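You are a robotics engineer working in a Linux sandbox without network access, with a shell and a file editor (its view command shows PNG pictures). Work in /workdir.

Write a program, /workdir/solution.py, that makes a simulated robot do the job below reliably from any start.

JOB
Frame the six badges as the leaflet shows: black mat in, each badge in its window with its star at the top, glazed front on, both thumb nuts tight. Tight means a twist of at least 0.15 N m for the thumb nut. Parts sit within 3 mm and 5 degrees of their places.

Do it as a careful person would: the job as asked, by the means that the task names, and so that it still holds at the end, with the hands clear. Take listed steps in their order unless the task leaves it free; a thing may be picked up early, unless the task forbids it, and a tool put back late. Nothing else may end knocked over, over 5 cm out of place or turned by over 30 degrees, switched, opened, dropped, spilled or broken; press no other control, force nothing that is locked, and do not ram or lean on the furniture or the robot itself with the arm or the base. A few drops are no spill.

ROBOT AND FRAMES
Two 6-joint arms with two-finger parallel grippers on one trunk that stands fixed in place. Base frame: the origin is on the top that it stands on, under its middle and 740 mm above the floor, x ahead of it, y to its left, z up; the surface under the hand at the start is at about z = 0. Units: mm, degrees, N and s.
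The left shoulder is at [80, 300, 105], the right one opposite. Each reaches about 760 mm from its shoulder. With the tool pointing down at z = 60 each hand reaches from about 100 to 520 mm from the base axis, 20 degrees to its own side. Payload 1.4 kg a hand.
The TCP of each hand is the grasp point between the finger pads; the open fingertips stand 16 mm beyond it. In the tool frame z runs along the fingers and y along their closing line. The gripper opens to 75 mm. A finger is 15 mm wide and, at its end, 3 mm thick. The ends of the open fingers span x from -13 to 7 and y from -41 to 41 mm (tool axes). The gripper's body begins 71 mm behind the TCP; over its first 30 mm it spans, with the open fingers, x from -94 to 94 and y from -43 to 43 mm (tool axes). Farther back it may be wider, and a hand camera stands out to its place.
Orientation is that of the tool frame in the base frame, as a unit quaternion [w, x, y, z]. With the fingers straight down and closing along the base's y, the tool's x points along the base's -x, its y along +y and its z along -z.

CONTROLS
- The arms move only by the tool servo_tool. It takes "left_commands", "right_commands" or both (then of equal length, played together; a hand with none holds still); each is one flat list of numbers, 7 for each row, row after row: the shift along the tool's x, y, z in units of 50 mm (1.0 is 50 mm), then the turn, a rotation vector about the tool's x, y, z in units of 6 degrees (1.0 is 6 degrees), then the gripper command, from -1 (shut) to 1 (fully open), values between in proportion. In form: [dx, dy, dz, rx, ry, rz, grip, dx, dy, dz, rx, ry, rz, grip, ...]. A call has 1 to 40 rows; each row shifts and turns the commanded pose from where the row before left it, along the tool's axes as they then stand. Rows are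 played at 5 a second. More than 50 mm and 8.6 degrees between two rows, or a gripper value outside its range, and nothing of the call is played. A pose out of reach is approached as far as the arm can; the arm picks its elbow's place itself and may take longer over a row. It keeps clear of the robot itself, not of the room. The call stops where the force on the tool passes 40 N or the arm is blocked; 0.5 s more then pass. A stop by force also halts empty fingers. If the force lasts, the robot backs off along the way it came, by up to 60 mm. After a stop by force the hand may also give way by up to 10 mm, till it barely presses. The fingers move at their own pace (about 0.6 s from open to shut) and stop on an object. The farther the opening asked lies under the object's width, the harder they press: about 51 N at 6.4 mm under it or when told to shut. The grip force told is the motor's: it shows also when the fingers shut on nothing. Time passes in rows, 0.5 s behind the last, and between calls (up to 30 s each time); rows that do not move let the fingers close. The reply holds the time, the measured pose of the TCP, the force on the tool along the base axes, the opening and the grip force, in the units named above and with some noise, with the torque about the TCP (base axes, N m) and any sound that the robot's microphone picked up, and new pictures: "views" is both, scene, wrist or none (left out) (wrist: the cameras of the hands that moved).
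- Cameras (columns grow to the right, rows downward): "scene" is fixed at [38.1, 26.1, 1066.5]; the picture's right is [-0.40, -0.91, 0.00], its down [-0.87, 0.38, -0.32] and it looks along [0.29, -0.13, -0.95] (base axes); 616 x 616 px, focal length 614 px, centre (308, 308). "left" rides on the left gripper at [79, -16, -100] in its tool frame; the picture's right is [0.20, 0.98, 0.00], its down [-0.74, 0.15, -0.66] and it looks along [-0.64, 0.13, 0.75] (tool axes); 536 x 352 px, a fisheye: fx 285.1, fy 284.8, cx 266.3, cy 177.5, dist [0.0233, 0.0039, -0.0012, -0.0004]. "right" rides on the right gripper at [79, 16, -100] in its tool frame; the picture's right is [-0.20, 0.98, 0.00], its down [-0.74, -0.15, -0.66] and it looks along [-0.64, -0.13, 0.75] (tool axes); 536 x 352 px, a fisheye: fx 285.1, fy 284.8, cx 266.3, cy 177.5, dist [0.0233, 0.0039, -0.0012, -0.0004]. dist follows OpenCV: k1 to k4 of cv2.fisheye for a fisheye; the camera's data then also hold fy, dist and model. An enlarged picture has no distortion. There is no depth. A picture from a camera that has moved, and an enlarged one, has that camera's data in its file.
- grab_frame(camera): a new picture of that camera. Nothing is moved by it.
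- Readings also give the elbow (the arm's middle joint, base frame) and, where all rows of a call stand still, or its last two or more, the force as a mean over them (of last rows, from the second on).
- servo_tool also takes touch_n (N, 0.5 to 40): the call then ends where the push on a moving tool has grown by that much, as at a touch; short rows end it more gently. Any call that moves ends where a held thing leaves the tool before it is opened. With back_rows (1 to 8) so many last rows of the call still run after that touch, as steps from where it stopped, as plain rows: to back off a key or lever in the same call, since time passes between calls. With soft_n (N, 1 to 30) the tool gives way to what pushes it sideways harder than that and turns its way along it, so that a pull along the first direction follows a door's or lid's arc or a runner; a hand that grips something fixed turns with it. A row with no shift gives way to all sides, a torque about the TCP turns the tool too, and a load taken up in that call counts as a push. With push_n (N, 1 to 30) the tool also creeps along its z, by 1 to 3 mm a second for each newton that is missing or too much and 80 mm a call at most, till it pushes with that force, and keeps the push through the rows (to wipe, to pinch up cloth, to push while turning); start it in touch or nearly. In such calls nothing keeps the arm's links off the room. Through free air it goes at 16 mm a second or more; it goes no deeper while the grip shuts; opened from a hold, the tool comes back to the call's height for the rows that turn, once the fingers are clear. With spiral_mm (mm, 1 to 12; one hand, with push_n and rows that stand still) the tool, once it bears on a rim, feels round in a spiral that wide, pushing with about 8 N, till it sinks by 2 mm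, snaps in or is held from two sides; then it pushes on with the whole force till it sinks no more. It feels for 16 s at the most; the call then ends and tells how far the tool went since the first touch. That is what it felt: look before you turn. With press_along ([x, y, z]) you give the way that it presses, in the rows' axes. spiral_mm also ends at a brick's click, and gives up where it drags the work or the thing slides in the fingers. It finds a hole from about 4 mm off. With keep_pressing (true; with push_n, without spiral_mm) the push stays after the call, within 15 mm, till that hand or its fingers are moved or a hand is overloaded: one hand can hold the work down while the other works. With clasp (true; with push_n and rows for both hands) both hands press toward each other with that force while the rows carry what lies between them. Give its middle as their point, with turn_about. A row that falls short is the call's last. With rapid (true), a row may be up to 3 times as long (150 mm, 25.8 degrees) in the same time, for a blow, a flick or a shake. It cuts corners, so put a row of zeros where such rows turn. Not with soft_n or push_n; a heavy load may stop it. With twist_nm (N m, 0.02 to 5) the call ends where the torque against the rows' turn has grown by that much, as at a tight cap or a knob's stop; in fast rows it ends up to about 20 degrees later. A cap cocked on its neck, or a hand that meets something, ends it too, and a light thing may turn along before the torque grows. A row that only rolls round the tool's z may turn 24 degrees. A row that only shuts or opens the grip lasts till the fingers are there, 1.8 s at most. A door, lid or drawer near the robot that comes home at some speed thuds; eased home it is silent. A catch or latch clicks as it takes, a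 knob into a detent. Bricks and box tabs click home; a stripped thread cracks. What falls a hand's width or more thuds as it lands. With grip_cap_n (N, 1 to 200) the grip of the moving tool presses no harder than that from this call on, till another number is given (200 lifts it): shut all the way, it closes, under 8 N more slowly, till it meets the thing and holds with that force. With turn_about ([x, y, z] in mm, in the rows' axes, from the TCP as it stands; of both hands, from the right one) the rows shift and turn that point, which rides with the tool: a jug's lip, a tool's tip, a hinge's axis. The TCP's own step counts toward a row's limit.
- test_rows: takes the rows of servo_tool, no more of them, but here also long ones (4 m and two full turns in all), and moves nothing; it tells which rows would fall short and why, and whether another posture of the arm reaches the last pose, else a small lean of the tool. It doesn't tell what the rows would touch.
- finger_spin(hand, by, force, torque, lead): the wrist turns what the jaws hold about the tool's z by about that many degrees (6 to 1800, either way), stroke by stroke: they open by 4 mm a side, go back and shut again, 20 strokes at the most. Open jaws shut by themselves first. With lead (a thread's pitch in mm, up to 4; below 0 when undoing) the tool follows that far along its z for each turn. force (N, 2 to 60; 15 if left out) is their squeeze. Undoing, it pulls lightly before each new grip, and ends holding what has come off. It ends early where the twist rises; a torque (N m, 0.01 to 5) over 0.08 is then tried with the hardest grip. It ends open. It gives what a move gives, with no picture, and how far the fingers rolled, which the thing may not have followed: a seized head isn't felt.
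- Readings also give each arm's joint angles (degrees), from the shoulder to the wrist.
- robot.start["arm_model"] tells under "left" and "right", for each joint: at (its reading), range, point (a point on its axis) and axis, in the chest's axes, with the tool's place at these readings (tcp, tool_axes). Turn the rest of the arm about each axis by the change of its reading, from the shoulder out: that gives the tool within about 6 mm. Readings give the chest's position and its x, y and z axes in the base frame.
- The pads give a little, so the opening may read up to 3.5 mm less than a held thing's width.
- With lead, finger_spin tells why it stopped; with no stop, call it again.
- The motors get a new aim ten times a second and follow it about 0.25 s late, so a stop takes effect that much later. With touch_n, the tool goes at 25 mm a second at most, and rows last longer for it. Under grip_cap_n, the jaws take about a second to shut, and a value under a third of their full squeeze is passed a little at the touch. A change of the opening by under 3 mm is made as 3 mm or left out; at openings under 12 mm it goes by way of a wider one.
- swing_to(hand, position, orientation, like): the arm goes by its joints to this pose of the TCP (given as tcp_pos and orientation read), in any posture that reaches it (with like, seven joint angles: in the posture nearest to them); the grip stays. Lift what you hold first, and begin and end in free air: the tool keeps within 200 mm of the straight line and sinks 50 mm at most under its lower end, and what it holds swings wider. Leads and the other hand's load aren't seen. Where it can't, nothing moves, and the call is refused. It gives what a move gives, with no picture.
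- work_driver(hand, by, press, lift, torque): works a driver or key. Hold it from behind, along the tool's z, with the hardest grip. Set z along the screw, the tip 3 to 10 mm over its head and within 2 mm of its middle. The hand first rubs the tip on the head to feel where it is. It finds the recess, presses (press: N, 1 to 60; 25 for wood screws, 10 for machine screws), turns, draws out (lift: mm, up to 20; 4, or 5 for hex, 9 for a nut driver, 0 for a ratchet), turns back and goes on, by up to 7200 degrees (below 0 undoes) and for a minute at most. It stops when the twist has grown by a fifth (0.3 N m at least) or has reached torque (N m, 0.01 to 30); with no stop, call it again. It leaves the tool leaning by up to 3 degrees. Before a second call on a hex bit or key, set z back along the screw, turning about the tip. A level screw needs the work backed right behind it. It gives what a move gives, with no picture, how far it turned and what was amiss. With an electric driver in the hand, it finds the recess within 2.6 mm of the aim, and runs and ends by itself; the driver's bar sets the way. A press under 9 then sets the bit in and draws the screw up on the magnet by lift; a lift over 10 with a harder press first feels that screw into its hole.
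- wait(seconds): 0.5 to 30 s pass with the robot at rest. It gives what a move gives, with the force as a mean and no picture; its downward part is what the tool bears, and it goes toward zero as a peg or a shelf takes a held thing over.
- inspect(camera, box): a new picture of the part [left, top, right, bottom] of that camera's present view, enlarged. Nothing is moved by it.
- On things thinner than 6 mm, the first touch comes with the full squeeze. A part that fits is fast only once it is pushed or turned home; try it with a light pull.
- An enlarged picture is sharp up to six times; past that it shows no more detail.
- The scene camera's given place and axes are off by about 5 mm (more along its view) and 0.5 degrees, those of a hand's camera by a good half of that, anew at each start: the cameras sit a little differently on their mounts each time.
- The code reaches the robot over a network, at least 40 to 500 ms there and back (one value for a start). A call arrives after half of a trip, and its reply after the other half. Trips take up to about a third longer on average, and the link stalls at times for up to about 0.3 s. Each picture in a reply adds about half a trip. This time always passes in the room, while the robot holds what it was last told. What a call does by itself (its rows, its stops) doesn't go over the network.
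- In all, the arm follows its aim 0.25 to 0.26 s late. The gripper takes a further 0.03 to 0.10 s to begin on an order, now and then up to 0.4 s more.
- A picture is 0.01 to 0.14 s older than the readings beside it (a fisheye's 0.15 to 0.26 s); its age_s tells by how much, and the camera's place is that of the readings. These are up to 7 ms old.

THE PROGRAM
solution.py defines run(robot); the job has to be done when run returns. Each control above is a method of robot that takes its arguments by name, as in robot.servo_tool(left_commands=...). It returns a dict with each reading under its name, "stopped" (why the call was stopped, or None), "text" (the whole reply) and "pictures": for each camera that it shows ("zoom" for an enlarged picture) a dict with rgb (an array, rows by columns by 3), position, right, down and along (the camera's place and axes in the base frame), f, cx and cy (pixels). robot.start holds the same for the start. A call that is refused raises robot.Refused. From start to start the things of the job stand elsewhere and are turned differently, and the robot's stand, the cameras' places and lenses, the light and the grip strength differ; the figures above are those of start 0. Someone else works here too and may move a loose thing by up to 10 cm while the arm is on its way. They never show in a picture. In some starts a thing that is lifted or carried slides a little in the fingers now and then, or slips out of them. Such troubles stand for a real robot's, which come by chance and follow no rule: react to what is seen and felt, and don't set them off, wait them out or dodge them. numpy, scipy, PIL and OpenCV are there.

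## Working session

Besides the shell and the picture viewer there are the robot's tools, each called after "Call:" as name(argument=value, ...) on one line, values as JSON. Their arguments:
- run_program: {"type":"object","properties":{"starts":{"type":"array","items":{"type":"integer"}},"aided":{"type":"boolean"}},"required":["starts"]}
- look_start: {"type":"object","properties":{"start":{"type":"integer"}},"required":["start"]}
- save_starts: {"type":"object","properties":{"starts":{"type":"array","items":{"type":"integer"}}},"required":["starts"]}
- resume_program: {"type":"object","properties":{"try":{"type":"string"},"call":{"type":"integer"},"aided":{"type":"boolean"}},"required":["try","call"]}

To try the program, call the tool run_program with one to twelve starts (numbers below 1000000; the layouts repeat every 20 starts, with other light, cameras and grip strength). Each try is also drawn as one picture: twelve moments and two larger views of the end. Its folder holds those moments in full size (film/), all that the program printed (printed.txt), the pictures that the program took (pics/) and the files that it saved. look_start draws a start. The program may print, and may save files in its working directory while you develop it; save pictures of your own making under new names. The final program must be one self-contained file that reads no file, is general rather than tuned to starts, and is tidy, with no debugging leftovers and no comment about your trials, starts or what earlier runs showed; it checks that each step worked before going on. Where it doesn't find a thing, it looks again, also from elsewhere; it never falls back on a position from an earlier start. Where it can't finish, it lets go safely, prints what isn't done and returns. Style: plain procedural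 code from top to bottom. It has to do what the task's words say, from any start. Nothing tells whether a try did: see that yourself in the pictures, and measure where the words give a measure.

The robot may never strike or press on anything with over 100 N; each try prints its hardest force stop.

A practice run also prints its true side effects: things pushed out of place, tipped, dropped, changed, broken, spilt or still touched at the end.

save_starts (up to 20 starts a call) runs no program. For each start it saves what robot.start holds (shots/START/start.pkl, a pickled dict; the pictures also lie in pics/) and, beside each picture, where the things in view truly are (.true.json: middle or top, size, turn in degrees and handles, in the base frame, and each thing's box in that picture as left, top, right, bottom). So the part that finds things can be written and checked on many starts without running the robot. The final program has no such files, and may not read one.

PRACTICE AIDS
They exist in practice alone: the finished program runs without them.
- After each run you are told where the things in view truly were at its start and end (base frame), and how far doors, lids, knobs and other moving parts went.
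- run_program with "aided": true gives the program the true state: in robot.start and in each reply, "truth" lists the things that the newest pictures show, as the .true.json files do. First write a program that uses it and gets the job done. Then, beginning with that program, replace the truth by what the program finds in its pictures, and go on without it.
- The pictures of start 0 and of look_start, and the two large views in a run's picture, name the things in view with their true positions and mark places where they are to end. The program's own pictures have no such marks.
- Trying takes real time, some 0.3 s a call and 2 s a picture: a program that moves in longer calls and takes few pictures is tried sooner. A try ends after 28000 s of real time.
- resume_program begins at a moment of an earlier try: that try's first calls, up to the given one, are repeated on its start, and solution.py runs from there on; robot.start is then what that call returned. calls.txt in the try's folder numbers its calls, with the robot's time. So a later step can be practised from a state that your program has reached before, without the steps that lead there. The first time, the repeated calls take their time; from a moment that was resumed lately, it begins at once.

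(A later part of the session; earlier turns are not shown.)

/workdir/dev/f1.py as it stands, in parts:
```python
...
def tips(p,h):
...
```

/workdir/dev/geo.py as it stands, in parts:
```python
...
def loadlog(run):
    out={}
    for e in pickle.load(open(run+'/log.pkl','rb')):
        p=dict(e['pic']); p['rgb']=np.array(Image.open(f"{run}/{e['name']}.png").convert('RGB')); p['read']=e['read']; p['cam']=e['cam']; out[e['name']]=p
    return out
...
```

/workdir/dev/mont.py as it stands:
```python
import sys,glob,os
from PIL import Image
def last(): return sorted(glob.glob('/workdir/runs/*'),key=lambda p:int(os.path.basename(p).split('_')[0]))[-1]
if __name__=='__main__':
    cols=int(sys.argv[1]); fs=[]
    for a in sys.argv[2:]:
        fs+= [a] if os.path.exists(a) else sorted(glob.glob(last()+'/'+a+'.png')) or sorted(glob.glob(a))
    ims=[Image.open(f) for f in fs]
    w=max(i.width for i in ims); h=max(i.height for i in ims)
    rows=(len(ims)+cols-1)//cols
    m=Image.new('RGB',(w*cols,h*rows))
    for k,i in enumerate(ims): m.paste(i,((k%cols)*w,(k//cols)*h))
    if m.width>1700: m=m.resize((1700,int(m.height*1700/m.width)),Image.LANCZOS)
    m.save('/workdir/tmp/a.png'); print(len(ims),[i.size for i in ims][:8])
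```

View /workdir/tmp/b.png

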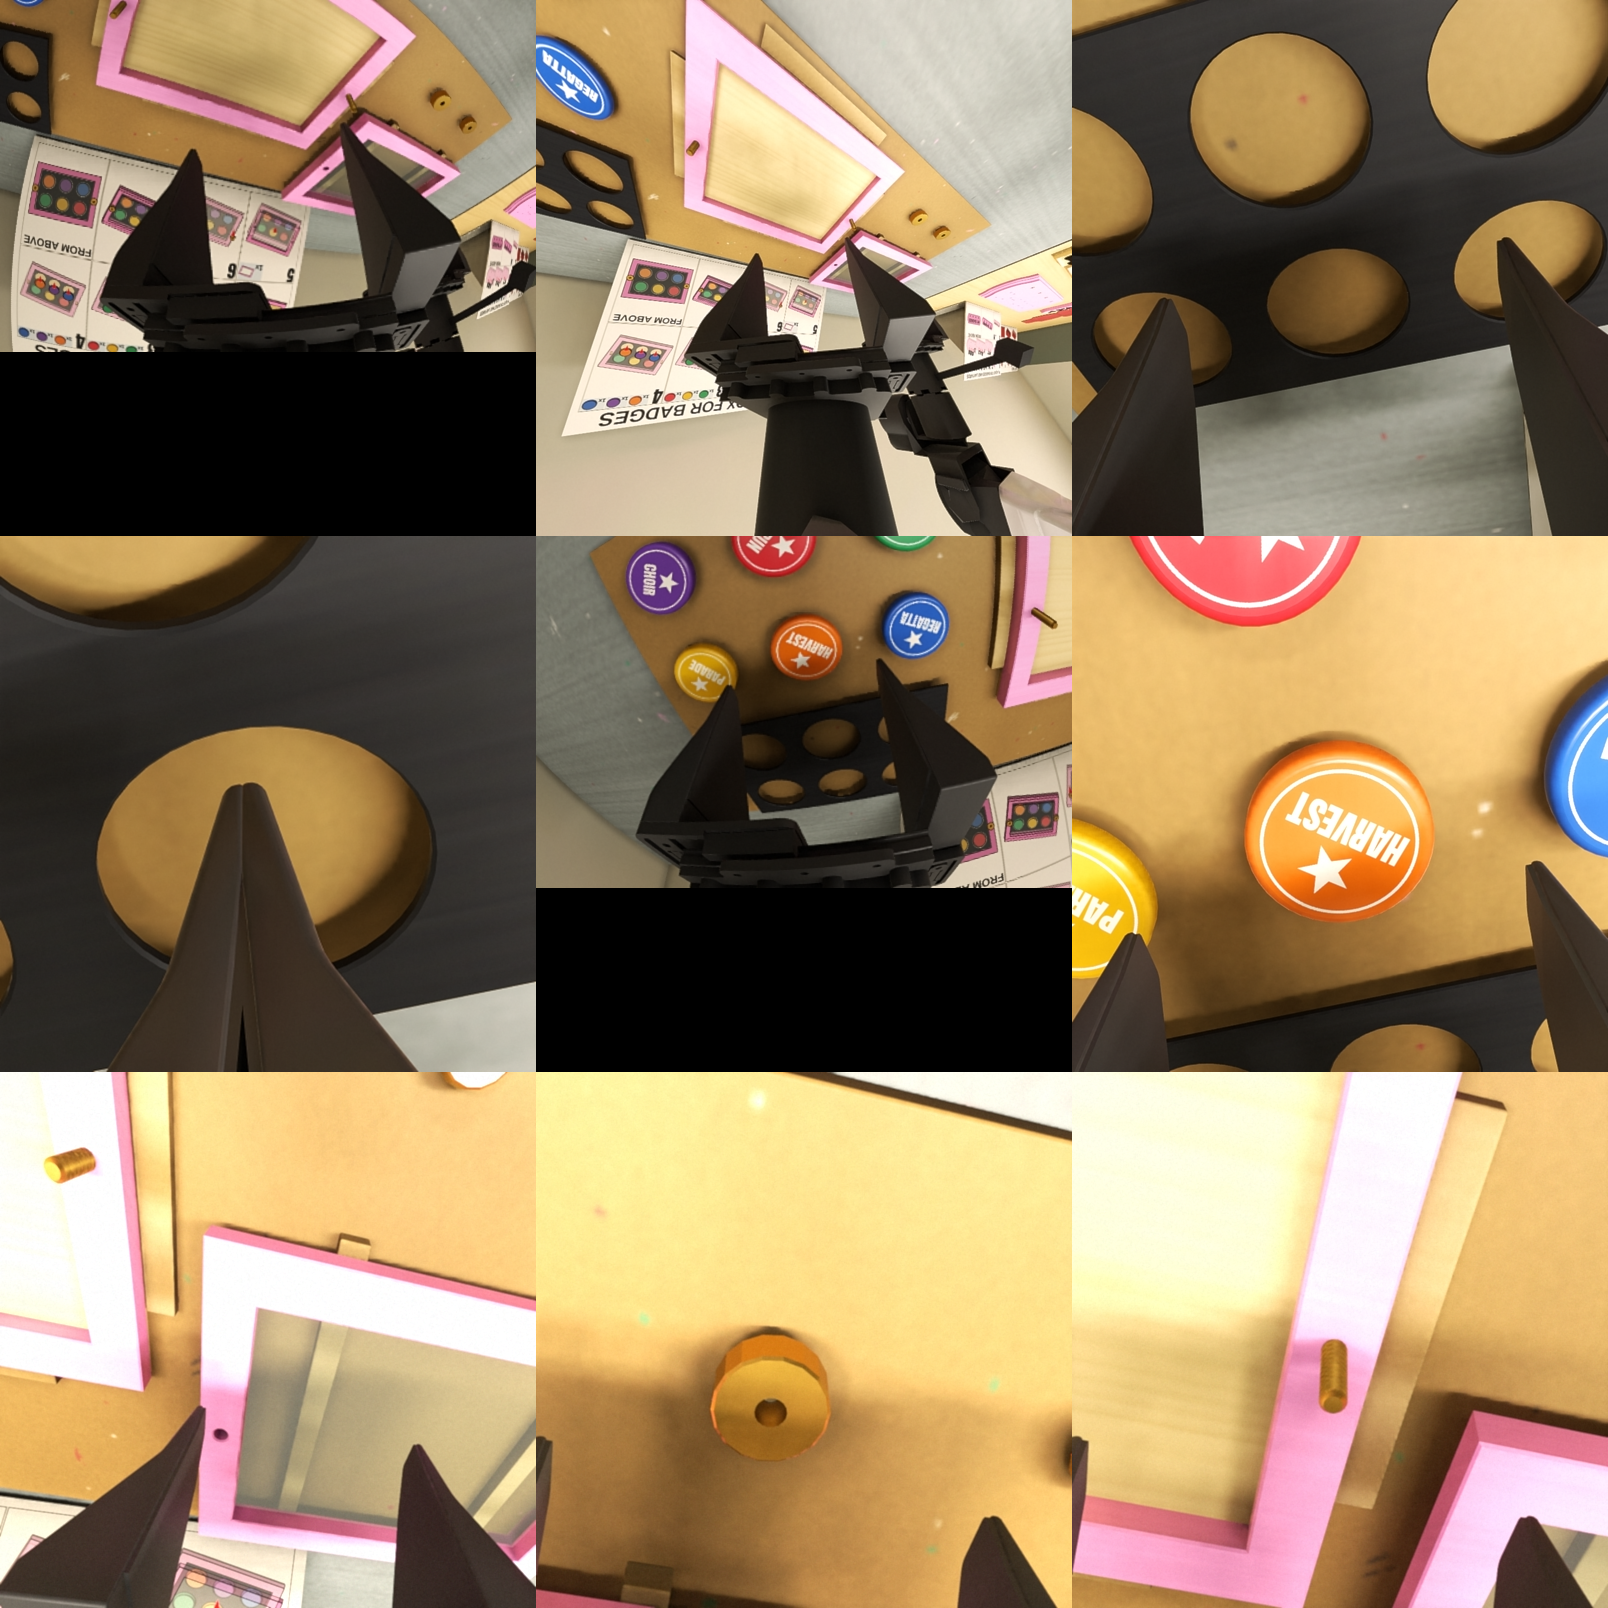

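View /workdir/tmp/a.png

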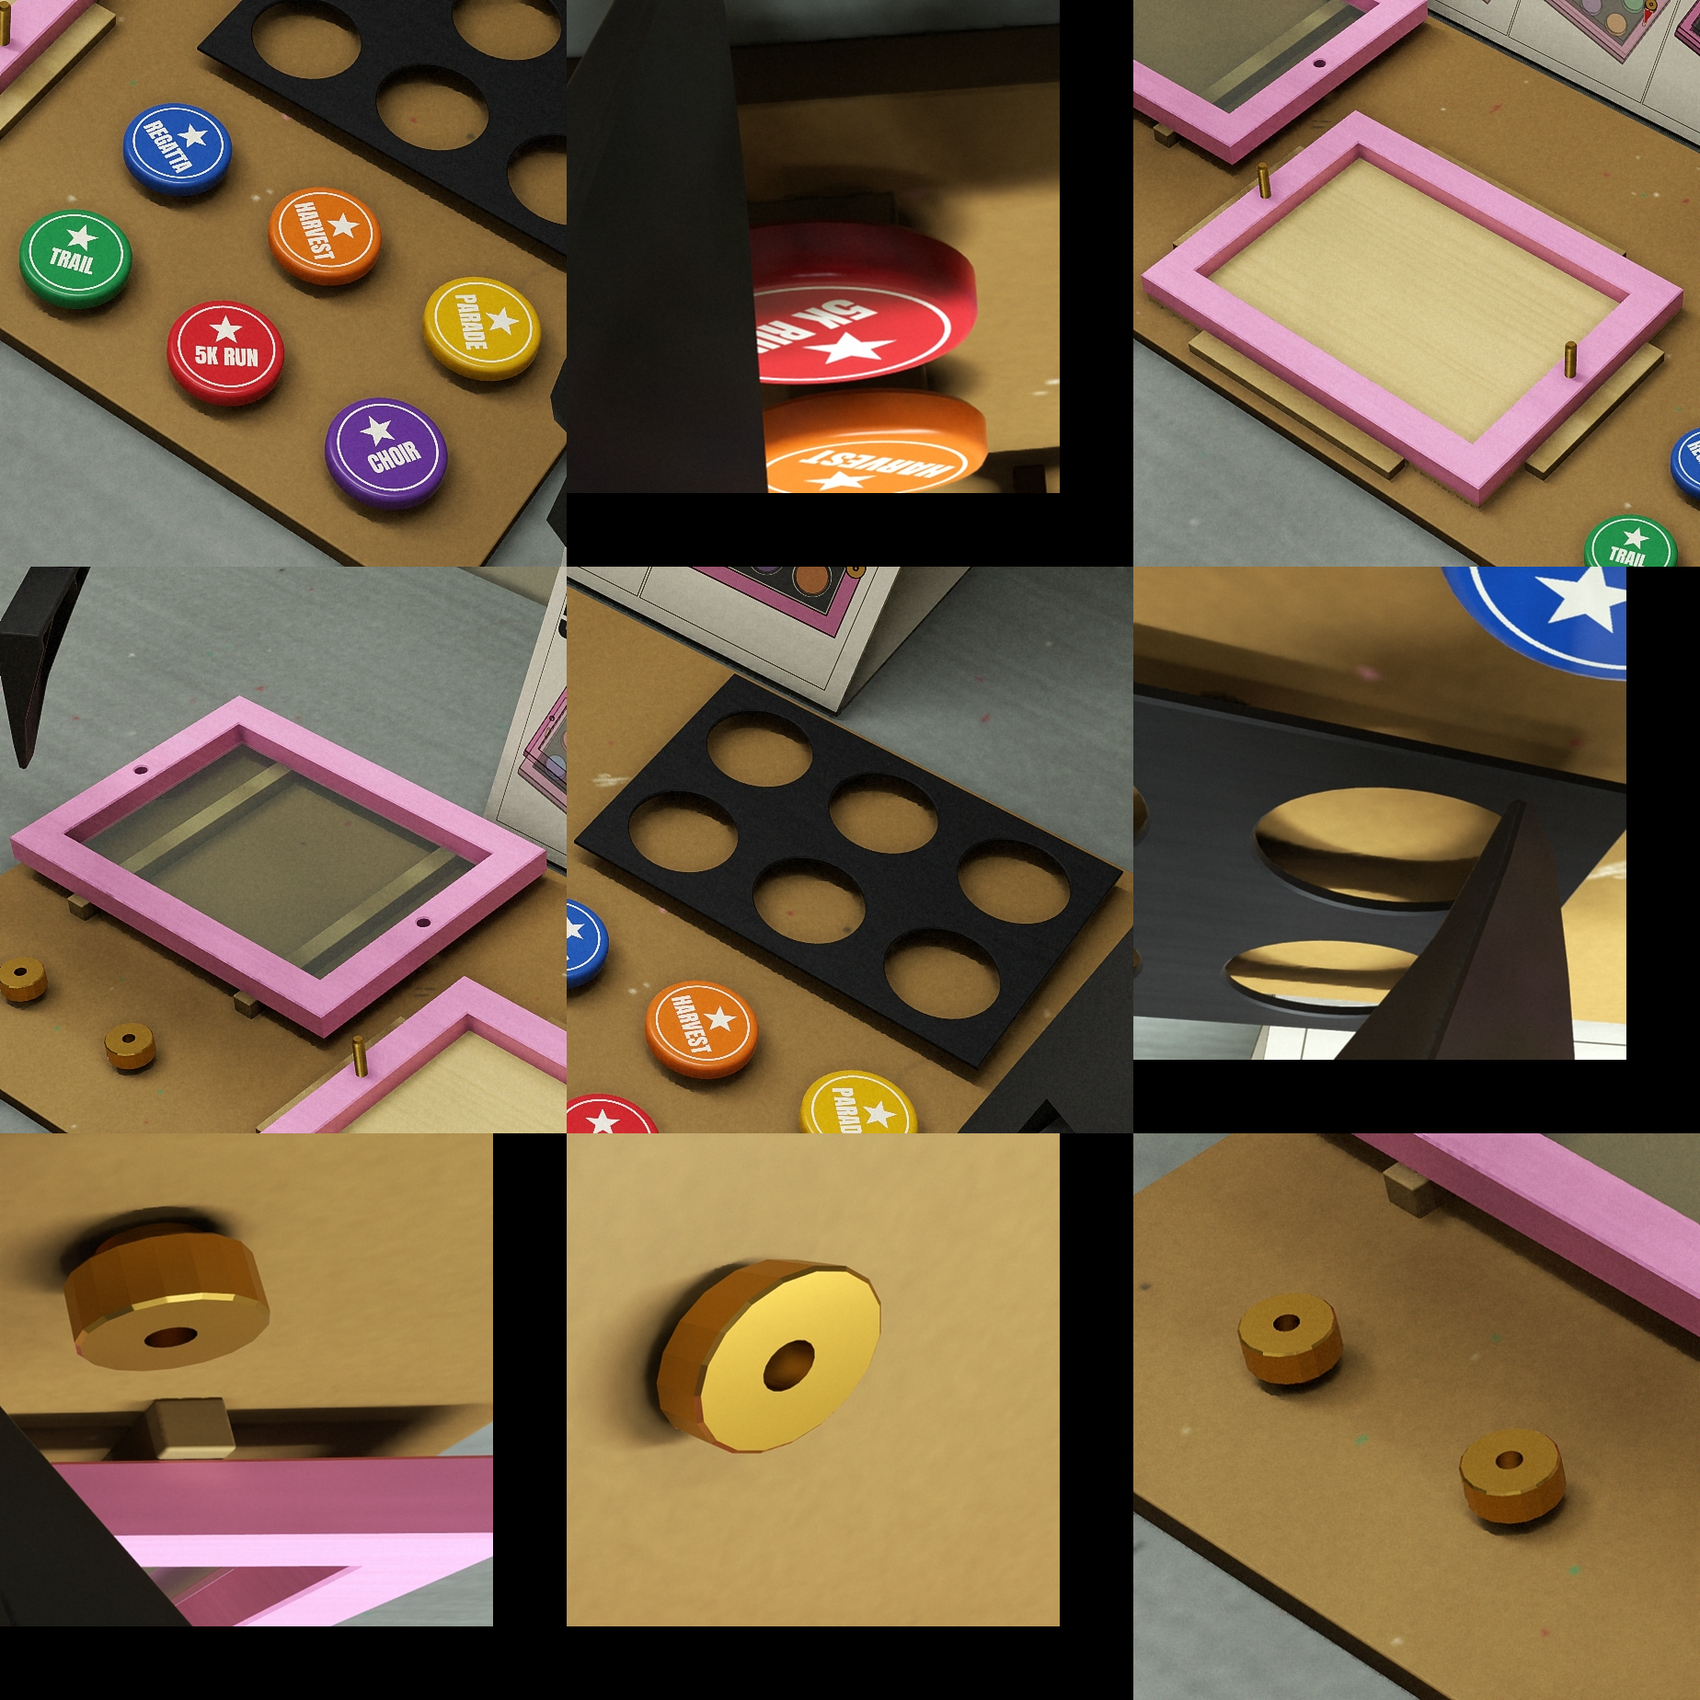

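```bash
mkdir -p /workdir/src; cd /workdir; cat > src/a_base.py <<'E'
"""Frames six badges in the shadow box: mat, badges, glazed front, two thumb nuts.

Units are mm and degrees. A pose is a 4 x 4 matrix in the base frame. A thing's own
frame lies in the middle of its top face, with z up and x toward the top of the picture.
"""
import cv2
import numpy as np
from scipy.optimize import least_squares

# The leaflet: the badges in the order of its steps, each with its window's place in the mat.
WINDOWS = {"green": (31, -61), "yellow": (31, 0), "red": (31, 61),
           "orange": (-31, -61), "purple": (-31, 0), "blue": (-31, 61)}
HUES = {"red": 357, "orange": 29, "yellow": 50, "green": 142, "blue": 217, "purple": 272}

# The kit.
FRAME_OUTER, FRAME_INNER, MAT_HALF = (85, 115), (65, 95), (64, 94)
BOX_TOP, BOX_DEPTH, BOARD_TOP = 27.0, 12.0, 9.0
STUD_Y, STUD_HEIGHT = 105.0, 23.0
WINDOW_RADIUS, BADGE_RADIUS, NUT_RADIUS, BORE_RADIUS = 23.0, 22.0, 12.0, 2.9
RING_RADII, STAR_OFFSET, STAR_RADII = (17.5, 18.3), 7.65, (6.8, 2.85)
THICKNESS = {"box": 18.0, "front": 15.0, "mat": 3.0, "badge": 8.0, "nut": 14.0}

# The robot.
SIDE = {"left": 1, "right": -1}
JOINTS = [0, 1, 3, 4, 5, 6]
FRICTION = np.array([0.4, 1.6, 1.15, 1.1, 1.15, 1.05])  # how far each joint trails its aim
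SAG = np.array([0, 0, 0.35, 0, 0, 0])
FINGERTIP = 16.0
CLEAR_HEIGHT = 62.0  # above the studs, the highest things on the board

robot = None
arms = {}
things = {}  # name -> the pose in which it was last seen


# ---------------------------------------------------------------- poses

def pose(position=(0, 0, 0), turn=(0, 0, 0)):
    result = np.eye(4)
    result[:3, :3] = cv2.Rodrigues(np.radians(np.array(turn, float)))[0]
    result[:3, 3] = position
    return result


def inverse(frame):
    return np.linalg.inv(frame)


def carry(frame, points):
    return np.asarray(points, float) @ frame[:3, :3].T + frame[:3, 3]


def difference(to, start):
    """The shift and the turn, along the base axes, that lead from start to to."""
    turn = cv2.Rodrigues(to[:3, :3] @ start[:3, :3].T)[0].ravel()
    return np.r_[to[:3, 3] - start[:3, 3], np.degrees(turn)]


def moved(frame, shift=(0, 0, 0), turn=(0, 0, 0)):
    """The frame shifted along the base axes and turned about its own origin."""
    result = pose(turn=turn) @ frame
    result[:3, 3] = frame[:3, 3] + shift
    return result


def raised(frame, height):
    return moved(frame, (0, 0, height))


def yaw_of(frame):
    return np.degrees(np.arctan2(frame[1, 0], frame[0, 0]))


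def tilt_of(frame):
    return np.degrees(np.arccos(min(1.0, abs(frame[2, 2]))))


def levelled(frame):
    return pose(frame[:3, 3], (0, 0, yaw_of(frame)))


def wrapped(angle, period=360):
    return (angle + period / 2) % period - period / 2


def heading(angle):
    return np.array([np.cos(np.radians(angle)), np.sin(np.radians(angle)), 0.0])


def hand_pose(tips, yaw, tilt=0.0):
    """The tool pointing down with its fingertips at tips. Its camera looks toward yaw,
    and the fingers point forward by tilt."""
    return pose(tips, (0, 0, yaw)) @ pose(turn=(0, 180 - tilt, 0)) @ pose((0, 0, -FINGERTIP))


def kind_of(name):
    return "badge" if name in WINDOWS else name.split()[-1]


# ---------------------------------------------------------------- the arms' geometry

def set_up_arm(hand):
    start = robot.start
    model, chest = start["arm_model"][hand], np.array(start["chest position"])
    axes = np.array(model["axis"])[JOINTS]
    u, _, vt = np.linalg.svd(np.array(model["tool_axes"]).T)
    rest = pose(np.array(model["tcp"]) + chest)
    rest[:3, :3] = u @ vt
    at = np.array(model["at"])[JOINTS]
    mount = inverse(rest) @ camera_pose(start["pictures"][hand])
    arms[hand] = {
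        "at": at, "range": np.array(model["range"])[JOINTS], "rest": rest,
        "points": np.array(model["point"])[JOINTS] + chest,
        "axes": axes / np.linalg.norm(axes, axis=1)[:, None],
        "stated mount": mount, "mount": mount, "offsets": np.zeros(6), "base": np.eye(4),
        "joints": at, "slack": np.zeros(6), "grip": 1.0, "gap": start[hand + "_finger_gap"],
        "held": None, "in hand": None, "parked": False}


def chain(hand, joints):
    """The tool's pose as the robot reads it at these joint angles, and its Jacobian."""
    arm, frame, axes, points = arms[hand], np.eye(4), [], []
    for axis, point, angle in zip(arm["axes"], arm["points"], joints - arm["at"]):
        axes.append(frame[:3, :3] @ axis)
        points.append(carry(frame, point))
        link = pose(turn=axis * angle)
        link[:3, 3] = point - link[:3, :3] @ point
        frame = frame @ link
    frame = frame @ arm["rest"]
    shifts = np.radians(np.cross(axes, frame[:3, 3] - np.array(points)))
    return frame, np.hstack([shifts, axes]).T


def unchain(hand, frame, joints):
    """The joint angles at which the robot reads this pose, or None."""
    for _ in range(30):
        now, jacobian = chain(hand, joints)
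        error = difference(frame, now)
        if np.abs(error).max() < 2e-3:
            return joints
        step = np.linalg.solve(jacobian.T @ jacobian + 1e-4 * np.eye(6), jacobian.T @ error)
        joints = joints + step * min(1.0, 25 / np.abs(step).max())
    return None


def tool(hand, joints=None):
    """Where the tool truly is, after calibration."""
    arm = arms[hand]
    return arm["base"] @ chain(hand, (arm["joints"] if joints is None else joints) + arm["offsets"])[0]


def bearing(hand, point):
    """The direction and the distance of a point from the arm's upright axis."""
    x, y = point[:2] - carry(arms[hand]["base"], arms[hand]["points"][0])[:2]
    return np.degrees(np.arctan2(y, x)), np.hypot(x, y)


def solve(hand, frame, margin=2.0):
    """The joint readings that truly bring the tool to this pose, or None if it is out of reach."""
    arm = arms[hand]
    frame = inverse(arm["base"]) @ frame
    azimuth = np.degrees(np.arctan2(*(frame[:3, 3] - arm["points"][0])[1::-1]))
    roll = wrapped(yaw_of(frame) + 180 - azimuth)
    guess = np.array([azimuth * arm["axes"][0, 2], 25, 90, 65, 90, roll * arm["axes"][5, 2]])
    joints = unchain(hand, frame, guess)
    if joints is None:
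        return None
    joints = joints - arm["offsets"]
    low, high = arm["range"].T
    return joints if np.all((joints > low + margin) & (joints < high - margin)) and joints[2] > 25 else None


def solve_leaning(hand, frame):
    """As solve, but the fingers may point outward as far as the reach demands."""
    outward = heading(bearing(hand, frame[:3, 3])[0] - 90)
    for lean in range(0, 41, 1):
        joints = solve(hand, moved(frame, turn=outward * lean))
        if joints is not None:
            return joints
    raise RuntimeError(f"the {hand} hand cannot reach {frame[:3, 3].round()}")


E
cat > src/b_motion.py <<'E'
# ---------------------------------------------------------------- moving

def take_readings(reply):
    for hand, arm in arms.items():
        w, *vector = reply[hand + "_orientation"]
        size = max(np.linalg.norm(vector), 1e-9)
        frame = pose(reply[hand + "_tcp_pos"], np.array(vector) / size * np.degrees(2 * np.arctan2(size, w)))
        read = np.array(reply[hand + "_joint angles"])[JOINTS]
        joints = unchain(hand, frame, read)
        arm["joints"] = read if joints is None else joints
        arm["gap"] = reply[hand + "_finger_gap"]
    return reply


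def send(hand, rows, **options):
    for first in range(0, len(rows), 40):
        commands = [float(value) for row in rows[first:first + 40] for value in (*row, arms[hand]["grip"])]
        reply = take_readings(robot.servo_tool(**{hand + "_commands": commands}, **options))
        if reply["stopped"]:
            break
    return reply


def follow(hand, path, **options):
    """Leads the joints through path. Each aim runs ahead of its joint by the friction's share."""
    arm, rows = arms[hand], []
    joints = arm["joints"]
    aim = chain(hand, joints - SAG + arm["slack"] * FRICTION)[0]
    for goal in path:
        arm["slack"] = np.where(np.abs(goal - joints) > 0.01, np.sign(goal - joints), arm["slack"])
        step = difference(chain(hand, goal - SAG + arm["slack"] * FRICTION)[0], aim)
        count = int(max(np.linalg.norm(step[:3]) / 48, np.linalg.norm(step[3:]) / 8.3)) + 1
        for _ in range(count):
            rows.append(np.r_[step[:3] @ aim[:3, :3] / 50, step[3:] @ aim[:3, :3] / 6] / count)
            aim = moved(aim, step[:3] / count, step[3:] / count)
        joints = goal
    arm["parked"] = False
    return send(hand, rows, **options)


def line(hand, start, end, stride):
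    """Joint angles along the straight way between two poses, stride mm apart."""
    step = difference(end, start)
    count = int(max(np.linalg.norm(step[:3]) / stride, np.linalg.norm(step[3:5]) / 5)) + 1
    path = [solve_leaning(hand, moved(start, step[:3] * share, step[3:] * share))
            for share in np.linspace(0, 1, count + 1)[1:]]
    return path


def underhang(hand, frame):
    """How far the fingertips, or what they hold, reach below the TCP in this pose."""
    arm = arms[hand]
    points = [(-7, 0, FINGERTIP), (7, 0, FINGERTIP)]
    if arm["held"]:
        points = np.vstack([points, carry(arm["in hand"], np.vstack(solids(arm["held"])))])
    return frame[2, 3] - carry(frame, points)[:, 2].min()


def travel(hand, goal):
    """Goes to goal up, across and down, with the other hand out of the way."""
    other = "left" if hand == "right" else "right"
    if not arms[other]["parked"]:
        park(other)
    go_over(hand, goal)


def go_over(hand, goal):
    start = tool(hand)
    ends = [raised(frame, max(0, CLEAR_HEIGHT + underhang(hand, frame) - frame[2, 3])) for frame in (start, goal)]
    step = difference(goal, start)
    if np.linalg.norm(step[:2]) < 15 and np.linalg.norm(step[3:]) < 10:
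        path = line(hand, start, goal, 8)
    else:
        path = line(hand, start, ends[0], 12)
        first, last = path[-1], solve_leaning(hand, ends[1])
        count = int(max(np.linalg.norm(step[:2]) / 28, np.abs(last - first).max() / 7)) + 1
        for share in np.linspace(0, 1, count + 1)[1:]:
            between = tool(hand, first + share * (last - first))
            between[:3, 3] = ends[0][:3, 3] + share * (ends[1][:3, 3] - ends[0][:3, 3])
            path.append(solve_leaning(hand, between))
        path += line(hand, ends[1], goal, 12)
    follow(hand, path + path[-1:])


def park(hand):
    go_over(hand, hand_pose((270, SIDE[hand] * 390, 100), SIDE[hand] * 15))
    arms[hand]["parked"] = True


def settle(hand, goal, within=1.0, tries=4):
    """Brings the tool exactly to goal. Every joint backs off and comes in slowly from the side
    from which it will go on down, so that friction and backlash are the same each time."""
    arm = arms[hand]
    joints = solve_leaning(hand, goal)
    down = np.linalg.solve(chain(hand, joints + arm["offsets"])[1], [0, 0, -1, 0, 0, 0])
    back = np.where(np.abs(down) > 0.02, np.sign(down), 1) * [0.8, 0.5, 0.7, 0.7, 0.8, 1.0]
    for _ in range(tries):
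        follow(hand, [joints - back * share for share in (1, 1, 0.9, 0.7, 0.5, 0.3, 0.15, 0.05, 0)])
        error = difference(tool(hand, joints), tool(hand))
        if np.linalg.norm(error[:2]) < within and abs(error[2]) < 2 * within + 1:
            break
    return error


def sink(hand, height, stride=2.0, **options):
    """Moves straight down (or up) until the TCP is at this height."""
    start = tool(hand)
    path = line(hand, start, raised(start, height - start[2, 3]), stride)
    for joints in path:
        joints[[0, 4, 5]] = arms[hand]["joints"][[0, 4, 5]]
    return follow(hand, path, **options)


def set_gap(hand, gap, force=None):
    arms[hand]["grip"] = float(np.clip(gap / 37.5 - 1, -1, 1))
    options = {"grip_cap_n": force} if force else {}
    return send(hand, [np.zeros(6)] * 2, **options)


E
python3 - <<'E'
import sys; sys.path.insert(0,'dev')
from geo import *
L=loadlog('runs/005_start9')
for k in ('fing_open','fing_shut','r1','bad_side'):
    p=L[k]; print(k,p['cam'],p['rgb'].shape,{a:b for a,b in p.items() if a not in('rgb','read')}, p['read']['right_finger_gap'])
E
python3 dev/mont.py 3 runs/005_start9/{fing_open,fing_shut,fing_shut38,fing_shut-52,hand-52,r1}.png
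```

```text
fing_open scene (616, 616, 3) {'position': array([-206.1, -336.1,  782.9]), 'right': array([ 0.6218, -0.7832,  0.    ]), 'down': array([-0.5605, -0.4449, -0.6985]), 'along': array([ 0.5471,  0.4343, -0.7156]), 'f': 5110.5, 'cx': -465.0, 'cy': -217.4, 'age_s': 0.106, 'cam': 'scene'} 75.1
fing_shut scene (616, 616, 3) {'position': array([-206.1, -336.1,  782.9]), 'right': array([ 0.6218, -0.7832,  0.    ]), 'down': array([-0.5605, -0.4449, -0.6985]), 'along': array([ 0.5471,  0.4343, -0.7156]), 'f': 5110.5, 'cx': -465.0, 'cy': -217.4, 'age_s': 0.073, 'cam': 'scene'} 0.0
r1 right (352, 536, 3) {'position': array([ 96.7, -75.3,  94.2]), 'right': array([0.0105, 0.9985, 0.0531]), 'down': array([ 0.5103, -0.051 ,  0.8585]), 'along': array([ 0.86 ,  0.018, -0.51 ]), 'f': 285.1, 'cx': 266.3, 'cy': 177.5, 'fy': 284.8, 'dist': array([ 0.0233,  0.0039, -0.0012, -0.0004]), 'model': 'fisheye', 'age_s': 0.217, 'cam': 'right'} 75.1
bad_side right (536, 536, 3) {'position': array([ 96.5, -75.8,  94.3]), 'right': array([0.0088, 0.9986, 0.0512]), 'down': array([ 0.5119, -0.0485,  0.8577]), 'along': array([ 0.859 ,  0.0185, -0.5116]), 'f': 1599.6, 'cx': 514.0, 'cy': 14.1, 'age_s': 0.216, 'cam': 'right'} 75.1
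6 [(616, 616), (616, 616), (616, 616), (616, 616), (616, 616), (536, 352)]
```

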